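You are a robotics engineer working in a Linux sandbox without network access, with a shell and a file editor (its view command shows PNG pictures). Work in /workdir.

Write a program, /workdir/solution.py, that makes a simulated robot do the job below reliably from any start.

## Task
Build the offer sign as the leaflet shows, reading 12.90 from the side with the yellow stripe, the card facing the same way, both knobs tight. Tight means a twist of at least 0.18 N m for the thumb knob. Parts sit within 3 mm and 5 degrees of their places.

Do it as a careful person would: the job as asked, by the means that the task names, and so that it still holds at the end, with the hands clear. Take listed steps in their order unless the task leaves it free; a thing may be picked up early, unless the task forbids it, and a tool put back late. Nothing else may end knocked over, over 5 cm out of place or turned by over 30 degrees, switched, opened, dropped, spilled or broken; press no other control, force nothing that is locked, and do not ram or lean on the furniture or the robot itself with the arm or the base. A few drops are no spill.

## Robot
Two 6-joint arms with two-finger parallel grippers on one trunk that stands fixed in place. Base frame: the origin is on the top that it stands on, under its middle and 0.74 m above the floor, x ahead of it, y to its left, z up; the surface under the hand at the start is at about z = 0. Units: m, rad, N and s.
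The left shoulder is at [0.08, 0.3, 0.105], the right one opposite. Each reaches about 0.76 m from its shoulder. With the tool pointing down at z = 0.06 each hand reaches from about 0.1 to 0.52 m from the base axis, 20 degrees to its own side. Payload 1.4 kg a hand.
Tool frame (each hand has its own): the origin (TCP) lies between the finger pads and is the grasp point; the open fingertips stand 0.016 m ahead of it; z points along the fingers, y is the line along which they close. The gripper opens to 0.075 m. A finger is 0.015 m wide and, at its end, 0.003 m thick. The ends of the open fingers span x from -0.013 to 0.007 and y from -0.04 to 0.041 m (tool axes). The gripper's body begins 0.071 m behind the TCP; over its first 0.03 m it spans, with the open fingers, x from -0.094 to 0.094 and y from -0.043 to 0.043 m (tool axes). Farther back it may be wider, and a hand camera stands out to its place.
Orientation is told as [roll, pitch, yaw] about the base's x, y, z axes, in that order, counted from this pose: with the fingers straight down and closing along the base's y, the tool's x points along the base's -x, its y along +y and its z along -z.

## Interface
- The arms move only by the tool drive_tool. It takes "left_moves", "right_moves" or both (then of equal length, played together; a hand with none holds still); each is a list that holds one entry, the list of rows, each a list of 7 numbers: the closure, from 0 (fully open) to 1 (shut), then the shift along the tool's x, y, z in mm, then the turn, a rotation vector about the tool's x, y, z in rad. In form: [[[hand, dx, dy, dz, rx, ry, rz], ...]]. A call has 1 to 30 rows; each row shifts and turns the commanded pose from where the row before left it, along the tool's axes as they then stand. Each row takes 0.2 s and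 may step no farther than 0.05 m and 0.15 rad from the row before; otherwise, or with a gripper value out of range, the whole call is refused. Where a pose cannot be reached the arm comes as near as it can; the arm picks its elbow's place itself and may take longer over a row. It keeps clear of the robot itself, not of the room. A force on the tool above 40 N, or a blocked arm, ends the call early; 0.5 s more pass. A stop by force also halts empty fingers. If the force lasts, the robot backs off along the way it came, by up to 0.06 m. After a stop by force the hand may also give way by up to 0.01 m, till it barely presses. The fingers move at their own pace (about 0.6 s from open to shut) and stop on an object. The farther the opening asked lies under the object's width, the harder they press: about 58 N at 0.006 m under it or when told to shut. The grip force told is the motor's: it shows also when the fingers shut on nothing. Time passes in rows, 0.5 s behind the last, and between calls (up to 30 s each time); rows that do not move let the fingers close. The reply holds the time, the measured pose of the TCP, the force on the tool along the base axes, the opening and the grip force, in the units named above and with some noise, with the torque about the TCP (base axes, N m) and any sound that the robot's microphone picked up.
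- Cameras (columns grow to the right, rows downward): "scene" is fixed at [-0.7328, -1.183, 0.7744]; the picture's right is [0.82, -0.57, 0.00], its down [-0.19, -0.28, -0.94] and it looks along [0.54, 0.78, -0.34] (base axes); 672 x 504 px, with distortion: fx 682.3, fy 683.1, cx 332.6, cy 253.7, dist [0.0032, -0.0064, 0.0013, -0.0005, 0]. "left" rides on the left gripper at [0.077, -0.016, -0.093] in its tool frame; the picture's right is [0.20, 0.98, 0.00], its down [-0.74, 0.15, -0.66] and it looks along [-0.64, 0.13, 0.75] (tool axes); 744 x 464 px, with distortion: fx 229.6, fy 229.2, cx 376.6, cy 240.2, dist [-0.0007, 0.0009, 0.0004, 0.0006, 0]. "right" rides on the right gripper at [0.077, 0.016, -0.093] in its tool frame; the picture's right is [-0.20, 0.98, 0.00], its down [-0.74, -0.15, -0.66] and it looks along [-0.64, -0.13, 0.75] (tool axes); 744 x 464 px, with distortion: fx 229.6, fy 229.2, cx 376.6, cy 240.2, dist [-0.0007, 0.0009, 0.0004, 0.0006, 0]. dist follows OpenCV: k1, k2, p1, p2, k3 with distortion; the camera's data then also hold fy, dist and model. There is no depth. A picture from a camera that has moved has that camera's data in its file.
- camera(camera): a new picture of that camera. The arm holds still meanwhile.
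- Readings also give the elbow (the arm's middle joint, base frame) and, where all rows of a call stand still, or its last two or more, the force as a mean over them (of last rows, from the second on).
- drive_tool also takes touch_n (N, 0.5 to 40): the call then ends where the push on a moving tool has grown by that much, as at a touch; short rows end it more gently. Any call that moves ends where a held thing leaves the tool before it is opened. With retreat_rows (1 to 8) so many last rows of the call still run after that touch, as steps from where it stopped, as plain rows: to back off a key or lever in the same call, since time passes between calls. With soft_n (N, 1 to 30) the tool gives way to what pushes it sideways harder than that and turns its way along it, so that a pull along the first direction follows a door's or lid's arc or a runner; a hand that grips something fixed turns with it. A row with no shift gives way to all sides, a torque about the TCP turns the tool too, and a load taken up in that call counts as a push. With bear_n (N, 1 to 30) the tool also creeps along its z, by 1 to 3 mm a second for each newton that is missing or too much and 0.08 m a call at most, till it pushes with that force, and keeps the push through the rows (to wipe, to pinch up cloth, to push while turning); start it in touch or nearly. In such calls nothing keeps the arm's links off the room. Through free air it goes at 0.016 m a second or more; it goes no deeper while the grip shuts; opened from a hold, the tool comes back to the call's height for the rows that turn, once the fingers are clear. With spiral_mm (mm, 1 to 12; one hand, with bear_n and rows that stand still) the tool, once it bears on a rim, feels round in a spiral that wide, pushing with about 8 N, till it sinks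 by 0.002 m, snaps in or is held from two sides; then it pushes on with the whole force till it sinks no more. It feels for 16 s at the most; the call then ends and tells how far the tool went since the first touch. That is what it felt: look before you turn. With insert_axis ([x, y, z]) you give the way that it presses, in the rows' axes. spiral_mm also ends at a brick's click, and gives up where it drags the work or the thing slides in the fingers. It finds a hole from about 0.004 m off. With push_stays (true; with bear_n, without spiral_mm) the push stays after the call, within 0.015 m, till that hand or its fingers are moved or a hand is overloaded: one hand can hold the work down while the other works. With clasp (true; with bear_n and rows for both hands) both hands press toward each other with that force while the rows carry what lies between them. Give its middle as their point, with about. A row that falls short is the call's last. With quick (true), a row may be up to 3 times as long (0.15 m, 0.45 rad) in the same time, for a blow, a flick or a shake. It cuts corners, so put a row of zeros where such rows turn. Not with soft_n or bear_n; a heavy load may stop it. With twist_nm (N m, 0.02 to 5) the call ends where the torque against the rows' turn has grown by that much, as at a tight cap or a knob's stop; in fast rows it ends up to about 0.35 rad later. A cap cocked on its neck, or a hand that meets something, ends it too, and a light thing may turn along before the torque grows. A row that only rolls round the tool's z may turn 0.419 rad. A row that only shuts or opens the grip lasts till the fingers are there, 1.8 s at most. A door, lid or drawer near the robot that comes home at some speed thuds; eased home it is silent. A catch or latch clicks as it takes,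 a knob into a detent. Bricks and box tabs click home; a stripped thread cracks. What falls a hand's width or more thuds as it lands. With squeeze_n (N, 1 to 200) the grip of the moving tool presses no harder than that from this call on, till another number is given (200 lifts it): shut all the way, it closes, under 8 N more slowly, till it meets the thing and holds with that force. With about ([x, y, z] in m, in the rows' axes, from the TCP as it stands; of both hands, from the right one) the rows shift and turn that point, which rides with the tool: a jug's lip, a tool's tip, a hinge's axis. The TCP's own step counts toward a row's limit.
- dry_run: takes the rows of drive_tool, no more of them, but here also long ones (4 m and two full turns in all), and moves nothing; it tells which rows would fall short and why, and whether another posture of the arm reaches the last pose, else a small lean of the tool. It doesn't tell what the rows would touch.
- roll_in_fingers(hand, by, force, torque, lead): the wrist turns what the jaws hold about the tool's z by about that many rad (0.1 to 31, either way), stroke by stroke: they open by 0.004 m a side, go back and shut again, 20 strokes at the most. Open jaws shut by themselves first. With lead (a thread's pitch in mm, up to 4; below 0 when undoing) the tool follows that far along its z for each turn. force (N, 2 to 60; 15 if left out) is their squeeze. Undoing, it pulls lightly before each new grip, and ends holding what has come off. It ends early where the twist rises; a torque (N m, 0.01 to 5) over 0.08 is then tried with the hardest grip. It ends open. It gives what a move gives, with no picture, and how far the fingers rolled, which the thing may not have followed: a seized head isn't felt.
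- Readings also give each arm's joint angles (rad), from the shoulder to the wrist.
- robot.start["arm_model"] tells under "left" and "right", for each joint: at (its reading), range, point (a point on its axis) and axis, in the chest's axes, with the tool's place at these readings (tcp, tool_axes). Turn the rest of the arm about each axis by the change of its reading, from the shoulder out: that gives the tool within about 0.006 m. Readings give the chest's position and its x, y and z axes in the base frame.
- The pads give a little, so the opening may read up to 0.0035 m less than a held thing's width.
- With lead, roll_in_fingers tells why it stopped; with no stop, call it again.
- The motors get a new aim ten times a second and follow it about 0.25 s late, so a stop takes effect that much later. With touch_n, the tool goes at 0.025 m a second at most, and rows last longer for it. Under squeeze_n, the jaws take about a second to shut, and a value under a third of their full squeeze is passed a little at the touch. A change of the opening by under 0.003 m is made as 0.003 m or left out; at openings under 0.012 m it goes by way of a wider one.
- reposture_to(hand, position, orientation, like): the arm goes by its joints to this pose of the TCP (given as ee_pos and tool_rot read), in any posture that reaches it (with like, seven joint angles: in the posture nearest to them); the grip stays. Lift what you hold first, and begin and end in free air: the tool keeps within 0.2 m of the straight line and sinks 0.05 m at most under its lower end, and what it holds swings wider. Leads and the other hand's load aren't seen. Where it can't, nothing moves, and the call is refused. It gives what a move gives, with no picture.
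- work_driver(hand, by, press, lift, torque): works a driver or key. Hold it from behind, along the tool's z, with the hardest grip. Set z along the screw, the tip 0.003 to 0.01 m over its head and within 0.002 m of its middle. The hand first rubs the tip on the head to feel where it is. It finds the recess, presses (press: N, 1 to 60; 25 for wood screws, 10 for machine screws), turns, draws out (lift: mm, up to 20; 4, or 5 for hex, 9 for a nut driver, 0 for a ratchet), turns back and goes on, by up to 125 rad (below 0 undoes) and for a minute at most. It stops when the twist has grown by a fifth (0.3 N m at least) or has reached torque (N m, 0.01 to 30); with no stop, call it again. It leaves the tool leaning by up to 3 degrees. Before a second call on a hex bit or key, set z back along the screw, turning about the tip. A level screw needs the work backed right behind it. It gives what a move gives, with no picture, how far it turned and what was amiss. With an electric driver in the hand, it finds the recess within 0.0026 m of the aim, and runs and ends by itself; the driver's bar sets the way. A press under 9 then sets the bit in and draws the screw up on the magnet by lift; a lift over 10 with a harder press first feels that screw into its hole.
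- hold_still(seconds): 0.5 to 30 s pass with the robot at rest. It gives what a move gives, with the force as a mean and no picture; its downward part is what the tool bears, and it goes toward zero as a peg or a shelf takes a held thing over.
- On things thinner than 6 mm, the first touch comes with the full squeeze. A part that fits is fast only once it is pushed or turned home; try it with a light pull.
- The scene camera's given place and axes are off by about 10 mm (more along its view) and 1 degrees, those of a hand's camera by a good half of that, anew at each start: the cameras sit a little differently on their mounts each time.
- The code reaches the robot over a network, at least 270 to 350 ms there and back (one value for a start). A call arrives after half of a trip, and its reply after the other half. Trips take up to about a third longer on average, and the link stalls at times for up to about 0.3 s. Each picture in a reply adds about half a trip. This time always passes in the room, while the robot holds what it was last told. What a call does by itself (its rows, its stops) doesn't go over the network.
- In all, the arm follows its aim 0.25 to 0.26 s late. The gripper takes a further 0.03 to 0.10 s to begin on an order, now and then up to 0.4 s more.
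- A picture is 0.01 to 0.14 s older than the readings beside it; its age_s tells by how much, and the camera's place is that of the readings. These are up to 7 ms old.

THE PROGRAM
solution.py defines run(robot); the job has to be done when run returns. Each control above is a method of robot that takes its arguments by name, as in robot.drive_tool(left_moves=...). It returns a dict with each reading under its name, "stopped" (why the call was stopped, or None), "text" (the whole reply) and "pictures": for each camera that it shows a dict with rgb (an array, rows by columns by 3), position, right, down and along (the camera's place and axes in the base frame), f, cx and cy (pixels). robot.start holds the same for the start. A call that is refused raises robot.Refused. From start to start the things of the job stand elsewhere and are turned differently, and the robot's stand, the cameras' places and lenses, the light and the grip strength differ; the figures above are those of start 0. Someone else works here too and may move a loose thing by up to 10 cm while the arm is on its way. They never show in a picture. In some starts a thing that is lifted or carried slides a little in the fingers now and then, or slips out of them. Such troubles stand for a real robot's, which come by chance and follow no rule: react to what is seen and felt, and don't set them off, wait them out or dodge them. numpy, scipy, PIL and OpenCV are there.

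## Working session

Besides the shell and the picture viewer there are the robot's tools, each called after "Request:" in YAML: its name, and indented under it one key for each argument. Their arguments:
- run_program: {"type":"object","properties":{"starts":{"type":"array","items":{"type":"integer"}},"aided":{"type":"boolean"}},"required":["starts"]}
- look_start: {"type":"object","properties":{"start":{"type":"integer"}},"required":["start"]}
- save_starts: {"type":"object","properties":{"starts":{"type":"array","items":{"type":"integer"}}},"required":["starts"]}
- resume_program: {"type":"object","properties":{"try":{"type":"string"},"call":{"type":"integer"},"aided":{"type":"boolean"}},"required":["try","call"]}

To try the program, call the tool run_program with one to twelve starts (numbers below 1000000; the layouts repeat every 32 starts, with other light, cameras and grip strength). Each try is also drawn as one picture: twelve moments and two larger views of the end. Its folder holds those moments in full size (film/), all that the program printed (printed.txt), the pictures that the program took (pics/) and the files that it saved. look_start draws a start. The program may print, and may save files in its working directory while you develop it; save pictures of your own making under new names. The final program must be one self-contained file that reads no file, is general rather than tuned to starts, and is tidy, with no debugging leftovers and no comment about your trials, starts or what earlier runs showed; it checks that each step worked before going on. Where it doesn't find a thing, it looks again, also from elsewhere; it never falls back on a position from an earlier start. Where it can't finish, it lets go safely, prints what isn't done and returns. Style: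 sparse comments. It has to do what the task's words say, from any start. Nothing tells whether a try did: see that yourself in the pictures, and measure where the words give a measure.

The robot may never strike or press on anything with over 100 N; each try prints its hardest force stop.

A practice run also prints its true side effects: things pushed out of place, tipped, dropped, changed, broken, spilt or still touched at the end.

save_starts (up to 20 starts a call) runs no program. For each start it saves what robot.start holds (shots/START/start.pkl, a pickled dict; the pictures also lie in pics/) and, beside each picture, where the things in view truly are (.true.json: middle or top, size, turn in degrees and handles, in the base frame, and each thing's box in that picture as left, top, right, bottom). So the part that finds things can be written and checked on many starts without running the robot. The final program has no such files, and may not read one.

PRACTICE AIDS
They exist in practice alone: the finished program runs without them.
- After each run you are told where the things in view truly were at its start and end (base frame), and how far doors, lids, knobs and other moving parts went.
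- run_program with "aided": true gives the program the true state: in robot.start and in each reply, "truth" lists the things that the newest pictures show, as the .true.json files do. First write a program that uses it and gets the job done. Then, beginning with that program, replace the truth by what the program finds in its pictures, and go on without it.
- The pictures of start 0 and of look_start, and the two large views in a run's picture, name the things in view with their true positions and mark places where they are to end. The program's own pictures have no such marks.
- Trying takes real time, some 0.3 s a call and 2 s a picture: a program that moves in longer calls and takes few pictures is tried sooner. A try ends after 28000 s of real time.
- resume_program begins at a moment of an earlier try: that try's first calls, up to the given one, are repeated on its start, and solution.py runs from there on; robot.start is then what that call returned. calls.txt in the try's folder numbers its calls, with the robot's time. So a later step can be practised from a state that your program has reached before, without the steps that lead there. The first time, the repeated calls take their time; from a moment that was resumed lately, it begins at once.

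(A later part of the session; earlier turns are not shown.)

View /workdir/view/a.png

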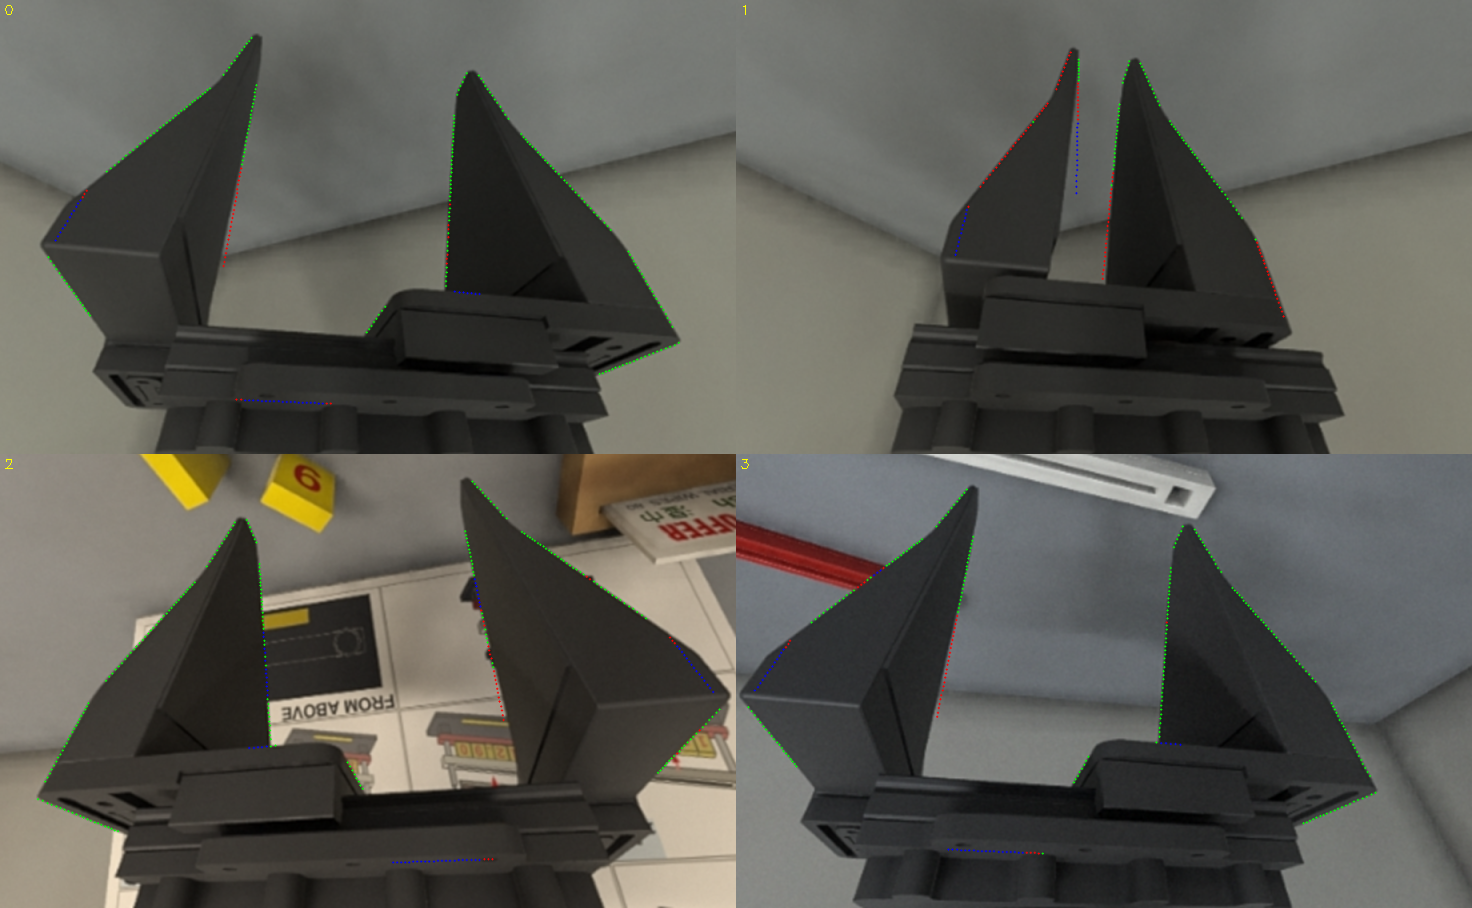

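```bash
cd /workdir; ls; ls src tools runs view; cat src/a_geom.py; cat tools/lib0.py
```

```text
pics
runs
shots
solution.py
src
start0
tools
view
runs:
002_start1
004_start1
005_start1
006_start1
006_start33

src:
a_geom.py

tools:
fingerfit.py
fit0.py
kin0.py
lib0.py
mont.py
plan_view.py
truth.py
zoom.py

view:
a.png
b.png
"""Build the offer sign: posts, tile rail, 12.90, card rail, card, top rail and two knobs."""
import itertools

import cv2
import numpy as np
from scipy.spatial.transform import Rotation

SIDE = {"left": 1, "right": -1}
EX, EY, EZ = np.eye(3)
DOWN = np.diag([-1.0, 1.0, -1.0])


# ---------------------------------------------------------------- geometry

def rot_x(a):
    c, s = np.cos(a), np.sin(a)
    return np.array([[1, 0, 0], [0, c, -s], [0, s, c]])


def rot_y(a):
    c, s = np.cos(a), np.sin(a)
    return np.array([[c, 0, s], [0, 1, 0], [-s, 0, c]])


def rot_z(a):
    c, s = np.cos(a), np.sin(a)
    return np.array([[c, -s, 0], [s, c, 0], [0, 0, 1]])


def exp_rot(v):
    return cv2.Rodrigues(np.asarray(v, float))[0]


def log_rot(R):
    return Rotation.from_matrix(R).as_rotvec()


def frame(p=(0, 0, 0), R=None):
    T = np.eye(4)
    T[:3, 3] = p
    if R is not None:
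        T[:3, :3] = R
    return T


def upright(x, y, yaw, z=0.0):
    return frame((x, y, z), rot_z(yaw))


def inv(T):
    return frame(-T[:3, :3].T @ T[:3, 3], T[:3, :3].T)


def apply(T, P):
    return np.asarray(P) @ T[:3, :3].T + T[:3, 3]


def shifted(T, d):
    return frame(T[:3, 3] + d, T[:3, :3])


def nudged(T, d):
    """T shifted by d[:3] and turned about its own origin by d[3:], both in the outer axes."""
    return frame(T[:3, 3] + d[:3], exp_rot(d[3:]) @ T[:3, :3])


def between(A, B):
    return np.r_[B[:3, 3] - A[:3, 3], log_rot(B[:3, :3] @ A[:3, :3].T)]


def yaw_of(T):
    return np.arctan2(T[1, 0], T[0, 0])


def tilt_of(T):
    return np.arccos(np.clip(T[2, 2], -1, 1))


def wrap(a, period=2 * np.pi):
    return (a + period / 2) % period - period / 2


def norm(v):
    return float(np.linalg.norm(v))


def unit(v):
    return v / np.maximum(np.linalg.norm(v, axis=-1, keepdims=True), 1e-12)

import numpy as np, pickle, time
from scipy.spatial.transform import Rotation as Rot
np.set_printoptions(precision=4,suppress=True,linewidth=170)
R0=np.diag([-1.,1,-1])
def Rx(a): c,s=np.cos(a),np.sin(a); return np.array([[1,0,0],[0,c,-s],[0,s,c]])
def Ry(a): c,s=np.cos(a),np.sin(a); return np.array([[c,0,s],[0,1,0],[-s,0,c]])
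def Rz(a): c,s=np.cos(a),np.sin(a); return np.array([[c,-s,0],[s,c,0],[0,0,1]])
def rpy(r,p,y): return Rz(y)@Ry(p)@Rx(r)@R0
def pose(rep,h): return np.array(rep[h+'_ee_pos']),rpy(*rep[h+'_tool_rot'])
SIDE={'left':1,'right':-1}
TCP=np.array([0.044,0,0.1663])
def joints(rep,h):
    q=np.array(rep[h+'_joint angles'])[[0,1,3,4,5,6]];s=SIDE[h]
    return np.array([-s*q[0],q[1],q[2],q[3],s*(q[4]-np.pi/2),s*q[5]])
def fk(h,q):
    A=Rz(q[0]);pt=q[1]+q[2]+q[3]-np.pi
    W=np.array([0.06,0.3*SIDE[h],0.105])+A@(np.array([0.02,0,0])+Ry(q[1])@[0,0,0.264]+Ry(q[1]+q[2]-np.pi/2)@[0.245,0,0.06]+Ry(pt)@[0,0,-0.074])
    R=A@Ry(pt)@Rx(q[4])@Rz(q[5])@R0
    return W+R@TCP,R
LO=np.array([-2.58,-1.535,0.035,-1.535,-1.535,-2.059]);HI=np.array([2.58,2.059,3.054,1.535,1.535,2.059])
def ik(h,p,R):
    W=np.asarray(p)-R@TCP-[0.06,0.3*SIDE[h],0.105]
    a=np.arctan2(W[1],W[0]);M=Rz(-a)@R@R0
    e=-np.arcsin(np.clip(M[1,2],-1,1));pt=np.arctan2(M[0,2],M[2,2]);f=np.arctan2(M[1,0],M[1,1])
    r=np.hypot(W[0],W[1])-0.02+0.074*np.sin(pt);z=W[2]+0.074*np.cos(pt)
    l1,l2=0.264,np.hypot(0.245,0.06);d=np.hypot(r,z)
    c=(d*d-l1*l1-l2*l2)/(2*l1*l2)
    if abs(c)>1: return None
    g=np.arccos(c);b=np.arctan2(r,z)-np.arctan2(l2*np.sin(g),l1+l2*np.cos(g));q3=g+np.arctan2(0.06,0.245)
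    return np.array([a,b,q3,pt+np.pi-b-q3,e,f])
def ok(q,m=0.03): return q is not None and (q>LO+m).all() and (q<HI-m).all()
LOG=[]
class Bot:
    def __init__(s,robot):
        s.r=robot; s.last=robot.start; s.grip={'left':0,'right':0}
        s.cmd={h:pose(robot.start,h) for h in ('left','right')}
        LOG.append(('start',None,robot.start))
    def zero(s,h,p,R):
        e=Rot.from_matrix(R@R0).as_euler('xyz')
        s.last=s.r.reposture_to(hand=h,position=list(map(float,p)),orientation=e.tolist())
        s.cmd[h]=(np.array(p),R);LOG.append(('zero',(h,p,R),s.last))
        return s.last
    def path(s,h,poses,g,**kw):
        p,R=s.cmd[h];rows=[]
        for p1,R1 in poses:
            rows.append([float(g),*(R.T@(p1-p)*1000).tolist(),*Rot.from_matrix(R.T@R1).as_rotvec().tolist()]);p,R=p1,R1
        s.grip[h]=g
        for i in range(0,len(rows),30):
            s.last=s.r.drive_tool(**{h+'_moves':[rows[i:i+30]]},**kw)
            if s.last['stopped']: break
        s.cmd[h]=(p,R)
        LOG.append(('move',(h,p,R,g,kw),s.last))
        odd=[l for l in s.last['text'].split('\n') if 'reach' in l or 'sound' in l or 'hear' in l]
        if s.last['stopped'] or odd:
            print(len(LOG),s.last['stopped'],odd)
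            if s.last['stopped']: s.cmd[h]=pose(s.last,h)
        return s.last
    def movej(s,h,q1,g=None,**kw):
        q0=ik(h,*s.cmd[h]);n=1
        while True:
            ps=[fk(h,q0+(q1-q0)*k/n) for k in range(n+1)]
            if all(np.linalg.norm(a[0]-b[0])<0.045 and Rot.from_matrix(a[1].T@b[1]).magnitude()<0.14 for a,b in zip(ps,ps[1:])): break
            n+=1
        return s.path(h,ps[1:],s.grip[h] if g is None else g,**kw)
    def go(s,h,p,R,g=None,**kw):
        q=ik(h,p,R)
        if not ok(q): print('unreachable',p,q); return None
        return s.movej(h,q,g,**kw)
    def line(s,h,p1,R1=None,g=None,step=0.03,**kw):
        p,R=s.cmd[h];p1=np.array(p1,float);R1=R if R1 is None else R1
        rv=Rot.from_matrix(R.T@R1).as_rotvec()
        n=int(max(1,np.ceil(np.linalg.norm(p1-p)/step),np.ceil(np.linalg.norm(rv)/0.13)))
        return s.path(h,[(p+(p1-p)*k/n,R@Rot.from_rotvec(rv*k/n).as_matrix()) for k in range(1,n+1)],s.grip[h] if g is None else g,**kw)
    def cam(s,c):
        r=s.r.camera(camera=c); LOG.append(('cam',c,r)); return r
def save():
    pickle.dump(LOG,open('log.pkl','wb'))
CAMP={'left':np.array([0.0778,-0.0169,-0.0938]),'right':np.array([0.0773,0.0168,-0.0939])}
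CAMR={h:Rot.from_matrix(np.array([[0.2028*s,0.9792,0],[-0.7388,0.153*s,-0.6563],[-0.6427,0.1331*s,0.7545]]).T).as_matrix() for h,s in SIDE.items()}
def proj(h,p,R,X):
    Y=(np.atleast_2d(X)-(p+R@CAMP[h]))@(R@CAMR[h])
    return Y[:,:2]/Y[:,2:]*229.5+[376.6,240.2],Y[:,2]
HAND=np.array([[0,0.04,0.016],[0,-0.04,0.016],[0,0,0.016],[0.09,0,-0.09]]+[[x,y,z] for x in(-0.09,-0.04,0.0) for y in(-0.09,0,0.09) for z in(-0.07,-0.12)]+[[-0.044,0,-0.17],[-0.044,0,-0.24]])
def clear(h,q,obst,zmin):
    p,R=fk(h,q);P=p+HAND@R.T
    if P[:,2].min()<zmin: return False
    for x,y,r,z in obst+[(0,0,0.12,2),(0.06,0.3,0.09,0.2),(0.06,-0.3,0.09,0.2)]:
        if ((np.hypot(P[:,0]-x,P[:,1]-y)<r)&(P[:,2]<z)).any(): return False
    return True
def views(b,h,X,n,obst,dist,rng,zmin=0.06,span=0.0):
    done=0
    for it in range(40000):
        R=rpy(0,0,0);az=np.arctan2(X[1]-0.3*SIDE[h],X[0]-0.06)
        R=Rz(az)@Ry(-rng.uniform(-0.2,0.9))@Rx(rng.uniform(-0.6,0.6))@Rz(rng.uniform(-1.9,1.9))@R0
        u,v=rng.uniform(200,550),rng.uniform(60,170);d=np.array([(u-376.6)/229.5,(v-240)/229.5,1]);d/=np.linalg.norm(d)
        p=np.array(X)-R@CAMR[h]@d*rng.uniform(*dist)-R@CAMP[h]
        q=ik(h,p,R)
        if not ok(q,0.08): continue
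        q0=ik(h,*b.cmd[h])
        if not all(clear(h,q0+(q-q0)*t,obst,zmin) for t in np.linspace(0.05,1,20)): continue
        b.movej(h,q);b.cam(h);done+=1
        if done==n: return
    print('views short',X,done)
```

```bash
cd /workdir; cat tools/fit0.py; cat tools/truth.py; cat tools/mont.py tools/zoom.py
```

```text
import sys;sys.path.insert(0,'/workdir/tools');sys.path.insert(0,'/workdir/src')
from a_geom import *
import pickle
from scipy.spatial import ConvexHull
from lib0 import ik,fk,pose,CAMP,CAMR
np.set_printoptions(precision=4,suppress=True,linewidth=170)
class Shape:
    def __init__(s): s.e=[];s.solids=[]
    def edge(s,a,b,n1,n2,sil=0): s.e.append(np.r_[a,b,n1,n2,sil]);return s
    def box(s,x,y,z,foot=True,lid=True,edges=True):
        lo=np.array([x[0],y[0],z[0]]);hi=np.array([x[1],y[1],z[1]]);I=np.eye(3)
        s.solids.append(np.vstack([np.c_[I,hi],np.c_[-I,-lo]]))
        if not edges: return s
        for k in range(3):
            i,j=(k+1)%3,(k+2)%3
            for a in(0,1):
                for b in(0,1):
                    A=lo.copy();A[i]=(lo,hi)[a][i];A[j]=(lo,hi)[b][j];B=A.copy();B[k]=hi[k]
                    if k<2 and ((not foot and A[2]==lo[2]) or (not lid and A[2]==hi[2])): continue
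                    s.edge(A,B,I[i]*(2*a-1),I[j]*(2*b-1))
        return s
    def loop(s,P,n):
        for a,b in zip(P,np.roll(P,-1,0)): s.edge(a,b,n,n)
        return s
    def rect(s,x,y,z): return s.loop(np.array([[x[0],y[0],z],[x[1],y[0],z],[x[1],y[1],z],[x[0],y[1],z]]),EZ)
    def circle(s,x,r,z,n=12): a=np.arange(n)*2*np.pi/n;return s.loop(np.c_[x+r*np.cos(a),r*np.sin(a),z+0*a],EZ)
    def rod(s,r,z,n=24,rim=True,foot=False):
        a=np.arange(n+1)*2*np.pi/n;U=np.c_[np.cos(a),np.sin(a),0*a];N=unit(U[:-1]+U[1:])
        for k in range(n):
            s.edge(U[k]*r+EZ*z[0],U[k]*r+EZ*z[1],N[k],N[k-1],1)
            if rim: s.edge(U[k]*r+EZ*z[1],U[k+1]*r+EZ*z[1],N[k],EZ)
            if foot: s.edge(U[k]*r+EZ*z[0],U[k+1]*r+EZ*z[0],N[k],-EZ)
        s.solids.append(np.vstack([np.c_[N,np.full(n,r*np.cos(np.pi/n))],[0,0,1,z[1]],[0,0,-1,-z[0]]]));return s
    def done(s): s.E=np.array(s.e);return s
pm=lambda w:(-w/2,w/2)
D0=dict(bl=.26,bw=.096,bh=.012,sx=.1,sy=0.0,sw=.028,sh=.036,so=.016,stl=.11,stw=.02,sty=-.033,
 rl=.236,rw=.024,th=.014,thx=.1,tho=.014,tgl=.16,tgw=.016,ch=.02,chx=.1,cho=.014,cgl=.172,cgw=.005,ph=.012,phx=.1,pho=.007,
 hl=.2,hw=.08,hh=.024,pw=.014,pz=.144,pr=.003,pt=.17,cw=.02,c0=.018,c1=.021,kl=.17,kw=.004,kh=.062,g0=-.08,g1=-.03,gz0=.006,gz1=.056,kr=.014,k0=.007,k1=.02,tt=.014,tz=.05,tw=0.0)
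TW={'one':.031,'two':.035,'point':.017,'nine':.036,'zero':.037,'three':.034,'six':.036}
def shapes(D):
    d=type('D',(),D);S={}
    s=Shape().box(pm(d.bl),pm(d.bw),(0,d.bh),foot=False).rect(pm(d.stl),np.array(pm(d.stw))+d.sty,d.bh)
    for k in(-1,1):
        s.box(np.array(pm(d.sw))+k*d.sx,np.array(pm(d.sw))+d.sy,(d.bh,d.sh),foot=False).rect(np.array(pm(d.so))+k*d.sx,np.array(pm(d.so))+d.sy,d.sh)
    S['sign base']=s
    for n,h,hx,ho,gl,gw in(('tile rail',d.th,d.thx,d.tho,d.tgl,d.tgw),('card rail',d.ch,d.chx,d.cho,d.cgl,d.cgw)):
        s=Shape().box(pm(d.rl),pm(d.rw),(0,h)).rect(pm(gl),pm(gw),h)
        for k in(-1,1): s.rect(np.array(pm(ho))+k*hx,pm(ho),h)
        S[n]=s
    S['top rail']=Shape().box(pm(d.rl),pm(d.rw),(0,d.ph),foot=False).circle(d.phx,d.pho/2,d.ph).circle(-d.phx,d.pho/2,d.ph)
    S['post holder']=Shape().box(pm(d.hl),pm(d.hw),(0,d.hh))
    S['sign post']=Shape().box(pm(d.pw),pm(d.pw),(d.c1,d.pz),foot=False).box(pm(d.cw),pm(d.cw),(d.c0,d.c1),foot=False).rod(d.pr,(d.pz,d.pt))
    S['offer card']=Shape().box(pm(d.kl),pm(d.kw),(0,d.kh),foot=False).loop(np.array([[d.g0,-d.kw/2,d.gz0],[d.g1,-d.kw/2,d.gz0],[d.g1,-d.kw/2,d.gz1],[d.g0,-d.kw/2,d.gz1]]),-EY)
    S['thumb knob']=Shape().rod(d.kr,(d.k0,d.k1),foot=True)
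    for n,w in TW.items(): S[('figure %s tile'%n) if n!='point' else 'decimal point tile']=Shape().box(pm(w+d.tw),pm(d.tt),(0,d.tz))
    return {k:v.done() for k,v in S.items()}
K=np.array([229.6,229.2]);C0=np.array([376.6,240.2]);DIST=[-0.0007,0.0009,0.0004,0.0006]
def pix(Y):
    x=Y[...,:2]/Y[...,2:];r2=(x*x).sum(-1,keepdims=True);a,b=x[...,:1],x[...,1:];k1,k2,p1,p2=DIST
    x=x*(1+k1*r2+k2*r2*r2)+np.concatenate([2*p1*a*b+p2*(r2+2*a*a),p1*(r2+2*b*b)+2*p2*a*b],-1)
    return x*K+C0
def blocked(o,P,planes):
    N,d=planes[:,:3],planes[:,3]-0.0004
    den=(P-o)@N.T;num=d-N@o
    t=num/np.where(np.abs(den)<1e-12,1e-12,den)
    return np.where(den<0,t,0).max(1)<np.where(den>=0,t,1).min(1).clip(None,1)
def samples(Tc,things,S,mask,step=4.0):
    out=[]
    for k,(n,T) in enumerate(things):
        E=S[n].E;o=apply(inv(T),Tc[:3,3]);A,B=E[:,:3],E[:,3:6];v=unit(o-(A+B)/2)
        f1,f2=(v*E[:,6:9]).sum(1),(v*E[:,9:12]).sum(1)
        vis=np.where(E[:,12]>0,(f1>0)!=(f2>0),np.maximum(f1,f2)>0.12)
        M=inv(Tc)@T;Ya,Yb=apply(M,A),apply(M,B)
        ln=np.linalg.norm(Ya[:,:2]/np.maximum(Ya[:,2:],.03)-Yb[:,:2]/np.maximum(Yb[:,2:],.03),axis=1)*229
        cnt=np.where(vis,np.clip(np.round(ln/step),0,40),0).astype(int)
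        ei=np.repeat(np.arange(len(E)),cnt)
        if not len(ei): continue
        t=(np.arange(len(ei))-np.repeat(np.cumsum(cnt)-cnt,cnt)+0.5)/cnt[ei]
        P=A[ei]+(B-A)[ei]*t[:,None];Y=apply(M,P);g=Y[:,2]>0.03
        ei,t,P,Y=ei[g],t[g],P[g],Y[g]
        u=pix(Y);tg=unit(pix(Y+1e-3*unit((B-A)[ei])@M[:3,:3].T)-u)
        g=(u[:,0]>5)&(u[:,0]<738)&(u[:,1]>5)&(u[:,1]<458)&(np.abs(Y[:,:2]/Y[:,2:]).max(1)<2)
        g[g]&=~mask[u[g,1].astype(int),u[g,0].astype(int)]
        W=apply(T,P)
        for n2,T2 in things:
            Ti=inv(T2)
            for pl in S[n2].solids:
                if g.any(): g[g]&=~blocked(apply(Ti,Tc[:3,3]),apply(Ti,W[g]),pl)
        out.append(np.c_[np.full(g.sum(),k),ei[g],t[g],W[g],u[g],-tg[g,1],tg[g,0]])
    return np.vstack(out)
def profiles(img,u,n,r):
    s=np.arange(-r-1,r+1.01,0.5);tg=np.c_[n[:,1],-n[:,0]];acc=0
    for a in(-1,0,1):
        m=(u[:,None]+n[:,None]*s[None,:,None]+a*tg[:,None]).astype(np.float32)
        acc=acc+cv2.remap(img,m[...,0],m[...,1],cv2.INTER_LINEAR,borderMode=cv2.BORDER_REPLICATE)
    acc/=3
    g=np.linalg.norm(acc[:,4:]-acc[:,:-4],axis=2)
    return s[2:-2],g,acc[:,2:-2].mean(2)
def match(img,u,n,r,sig):
    s,g,I=profiles(img,u,n,r)
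    pk=np.zeros_like(g,bool);pk[:,1:-1]=(g[:,1:-1]>=g[:,:-2])&(g[:,1:-1]>g[:,2:])
    st=g/np.sqrt(I+15)
    sc=np.where(pk&(st>0.9),np.minimum(st,5)*np.exp(-0.5*(s/sig)**2),0);k=sc.argmax(1).clip(1,len(s)-2);i=np.arange(len(k))
    a,b,c=g[i,k-1],g[i,k],g[i,k+1]
    return s[k]+0.25*(a-c)/np.minimum(a-2*b+c,-1e-6),np.where(sc[i,k]>0,np.minimum(st[i,k]/4,1),0)
def jac(Tc,W,n):
    Y=apply(inv(Tc),W);a=np.c_[n*K/Y[:,2:],-(n*K*Y[:,:2]).sum(1)/Y[:,2]**2]@Tc[:3,:3].T
    return a
def refine(img,Tc,things,S,mask,radii=(8,6,4,3,2,2)):
    for r in radii:
        X=samples(Tc,things,S,mask);W,u,n=X[:,3:6],X[:,6:8],X[:,8:10]
        d,w0=match(img,u,n,r,r*0.7);a=jac(Tc,W,n);J=-np.c_[a,np.cross(W-Tc[:3,3],a)];x=np.zeros(6)
        for it in range(6):
            e=d-J@x;w=w0/(1+(e/(0.2*r+0.1))**2)**2
            H=J.T@(J*w[:,None]);x=np.linalg.solve(H+np.diag([1/.01**2]*3+[1/.03**2]*3),J.T@(w*d))
        Tc=nudged(Tc,x)
    return Tc,X,d-J@x,w0,H,d
def coarse(img,Tc,things,S,mask,rad=0.11):
    X=samples(Tc,things,S,mask,6);W,n=X[:,3:6],X[:,8:10]
    b=cv2.GaussianBlur(img,(0,0),1.5);gx,gy=cv2.Sobel(b,-1,1,0),cv2.Sobel(b,-1,0,1);I=np.sqrt(b.mean(2)+15)
    G=[]
    for k in range(8):
        a=k*np.pi/8;p=np.linalg.norm(gx*np.cos(a)+gy*np.sin(a),axis=2);q=np.linalg.norm(-gx*np.sin(a)+gy*np.cos(a),axis=2)
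        g=np.clip((p-q)/I/10,0,1);g[mask]=0.1;G.append(cv2.GaussianBlur(g,(0,0),1.5))
    G=np.array(G);o=np.round(np.arctan2(n[:,1],n[:,0])/(np.pi/8)).astype(int)%8
    v=np.arange(-rad,rad+1e-6,0.0125);rv=np.array(list(itertools.product(v,v,v)));Rs=Rotation.from_rotvec(rv).as_matrix()
    Y=np.einsum('mj,rjk->rmk',apply(inv(Tc),W),Rs);u=np.round(Y[...,:2]/Y[...,2:]*K+C0).astype(int)
    sc=G[o[None],u[...,1].clip(0,463),u[...,0].clip(0,743)].mean(1)
    return Tc@frame(R=Rs[sc.argmax()])
def draw(rgb,X,e=None,w=None,k=2):
    im=cv2.resize(np.ascontiguousarray(rgb[...,::-1]),None,fx=k,fy=k,interpolation=cv2.INTER_CUBIC)
    for i,u in enumerate(X[:,6:8]):
        c=(255,0,255) if e is None else (255,0,0) if w[i]==0 else (0,255,0) if abs(e[i])<0.6 else (0,0,255)
        cv2.circle(im,tuple(np.round((u+0.5)*k-0.5).astype(int)),1,c,-1)
    return im
def hmask(ims):
    m=np.percentile(np.array([i.mean(2) for i in ims]),85,axis=0)<85;m[:185]=0
    return cv2.dilate(m.astype(np.uint8),np.ones((7,7)))>0
def world(L):
    th={}
    for k,a,r in L:
        for t in r.get('truth',[]): th[(t['name'],round(t['centre'][0],2),round(t['centre'][1],2))]=t
    return [(t['name'],upright(*t['centre'][:2],np.radians(t['yaw']),t['foot_top_z'][0])) for t in th.values()]
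def campose(p): return frame(p['position'],Rotation.from_matrix(np.array([p['right'],p['down'],p['along']]).T).as_matrix())
from scipy.optimize import least_squares
MASS=[(1,1.5,.5),(2,1.0,.5),(3,.45,0),(4,.35,0),(5,.75,0)]
def chain(h,q):
    s=SIDE[h];A=rot_z(q[0]);P=[np.array([.06,.3*s,.105])];P.append(P[0]+A@[.02,0,0]);P.append(P[1]+A@rot_y(q[1])@[0,0,.264])
    P.append(P[2]+A@rot_y(q[1]+q[2]-np.pi/2)@[.245,0,.06]);B=A@rot_y(q[1]+q[2]+q[3]-np.pi);P.append(P[3]+B@[0,0,-.074]);P.append(P[4])
    C=B@rot_x(q[4]);R=C@rot_z(q[5])@DOWN
    return np.array(P),np.array([EZ,A[:,1],A[:,1],A[:,1],B[:,0],C[:,2]]),frame(P[5]+R@[.044,0,.1663],R)
def torque(h,q):
    P,A,T=chain(h,q)
    ms=[(1,1.47,(P[1]+P[2])/2),(2,.98,(P[2]+P[3])/2),(3,.47,(P[3]+P[4])/2),(4,.35,P[4]),(5,.6,apply(T,[-.04,0,-.095]))]
    return np.array([sum(m*np.cross(c-P[j],-9.81*EZ)@A[j] for k,m,c in ms if k>=j) for j in range(6)])
def readq(h,p):
    Tt=campose(p)@inv(frame(CAMP[h],CAMR[h]));return ik(h,Tt[:3,3],Tt[:3,:3])
def bundle(P,Ts,th,D,masks,free,radii=(3,2,2,2)):
    th=list(th);th0=list(th);D=dict(D);nD=len(free);nT=len(th)*6
    for r in radii:
        S=shapes(D);dS=[shapes({**D,k:D[k]+1e-4}) for k in free]
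        N=nD+nT;H=np.zeros((N,N));g=np.zeros(N);back=[];Hs=[];ql=[]
        for i,(h,p) in enumerate(P):
            img=p['rgb'].astype(np.float32)
            Ts[i],X,e,w0,_,_=refine(img,Ts[i],th,S,masks[h],(r,))
            X=samples(Ts[i],th,S,masks[h]);W,u,n=X[:,3:6],X[:,6:8],X[:,8:10];d,w0=match(img,u,n,r,r*.7)
            w=w0/(1+(d/(0.25*r+.1))**2)**2;a=jac(Ts[i],W,n);Jc=-np.c_[a,np.cross(W-Ts[i][:3,3],a)];J=np.zeros((len(d),N));ql.append(((abs(d)<.6)&(w0>0)).mean())
            for k,(nm,T) in enumerate(th):
                m=X[:,0]==k
                if not m.any(): continue
                J[m,nD+6*k:nD+6*k+6]=np.c_[a[m],np.cross(W[m]-T[:3,3],a[m])]
                ei=X[m,1].astype(int);t=X[m,2:3]
                for f in range(nD):
                    dE=(dS[f][nm].E-S[nm].E)[ei]/1e-4
                    J[m,f]=(((dE[:,:3]*(1-t)+dE[:,3:6]*t)@T[:3,:3].T)*a[m]).sum(1)
            Hc=Jc.T@(Jc*w[:,None])+np.diag([1/.02**2]*3+[1/.05**2]*3);B=Jc.T@(J*w[:,None]);Hi=np.linalg.inv(Hc);gc=Jc.T@(w*d)
            H+=J.T@(J*w[:,None])-B.T@Hi@B;g+=J.T@(w*d)-B.T@Hi@gc;back.append((Hi,B,gc));Hs.append(Hc)
        pr=np.r_[np.full(nD,1/.003**2)];x0=np.zeros(nD)
        for (nm,T),(_,T0) in zip(th,th0):
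            pr=np.r_[pr,1/np.array([.00015,.00015,.00001,1e-4,1e-4,.003] if nm not in('sign post','offer card') else [.001,.001,.00001,.01,.01,.01])**2*(100 if nm=='sign base' else 1)];x0=np.r_[x0,between(T,T0)]
        x=np.linalg.solve(H+np.diag(pr),g+pr*x0)
        for f,k in enumerate(free): D[k]+=x[f]
        th=[(nm,nudged(T,x[nD+6*k:nD+6*k+6])) for k,(nm,T) in enumerate(th)]
        for i,(Hi,B,gc) in enumerate(back): Ts[i]=nudged(Ts[i],Hi@(gc-B@x))
    return Ts,th,D,Hs,np.array(ql)
def model(h,q,x):
    tau=torque(h,q)
    return chain(h,q+x[:6]+x[12:18]*tau+x[18:24]*np.tanh(tau/0.03))[2]@frame(x[6:9],exp_rot(x[9:12]))@frame(CAMP[h],CAMR[h])
def fitkin(h,Q,Ts,sig=None):
    sig=np.r_[[.03]*6,[.006]*3,[.01]*3,[.01]*6,[.01]*6] if sig is None else sig
    f=lambda x:np.r_[np.concatenate([between(model(h,q,x),T)/[.001,.001,.001,.004,.004,.004] for q,T in zip(Q,Ts)]),x/sig]
    return least_squares(f,np.zeros(24),loss='cauchy',x_scale=sig).x
import json,glob,pickle,numpy as np
def things(s):
    out={}
    for c in ['scene','left','right']:
        for t in json.load(open(f'/workdir/shots/{s}/pics/000_{c}.true.json'))['things']:
            out[(t['name'],tuple(t['centre']))]=t
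    return list(out.values())
import sys,cv2,numpy as np
def mont(files,out,cols=2,scale=1.0,labels=None):
    ims=[cv2.imread(f) if isinstance(f,str) else f for f in files]
    ims=[cv2.resize(i,None,fx=scale,fy=scale,interpolation=cv2.INTER_AREA if scale<1 else cv2.INTER_CUBIC) for i in ims]
    h=max(i.shape[0] for i in ims);w=max(i.shape[1] for i in ims)
    rows=(len(ims)+cols-1)//cols
    M=np.zeros((rows*h,cols*w,3),np.uint8)
    for k,i in enumerate(ims):
        M[k//cols*h:k//cols*h+i.shape[0],k%cols*w:k%cols*w+i.shape[1]]=i
        l=labels[k] if labels else (files[k][-28:] if isinstance(files[k],str) else str(k))
        cv2.putText(M,l,(k%cols*w+4,k//cols*h+14),0,0.45,(0,255,255),1)
    cv2.imwrite(out,M)
if __name__=='__main__':
    mont(sys.argv[4:],sys.argv[1],int(sys.argv[2]),float(sys.argv[3]))
import cv2,numpy as np
def zoom(rgb,x0,y0,x1,y1,k=4,gamma=1.0,grid=20):
    im=np.ascontiguousarray(rgb[y0:y1,x0:x1,::-1])
    im=(255*(im/255.)**gamma).astype(np.uint8)
    im=cv2.resize(im,None,fx=k,fy=k,interpolation=cv2.INTER_CUBIC)
    if grid:
        for x in range(-(-x0//grid)*grid,x1,grid):
            X=int((x-x0+0.5)*k);cv2.line(im,(X,0),(X,8),(0,255,0),1);cv2.putText(im,str(x),(X-10,20),0,0.35,(0,255,0),1)
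            for y in range(-(-y0//grid)*grid,y1,grid): cv2.circle(im,(X,int((y-y0+0.5)*k)),1,(0,255,0),-1)
        for y in range(-(-y0//grid)*grid,y1,grid):
            Y=int((y-y0+0.5)*k);cv2.putText(im,str(y),(0,Y+4),0,0.35,(0,255,0),1)
    return im
```

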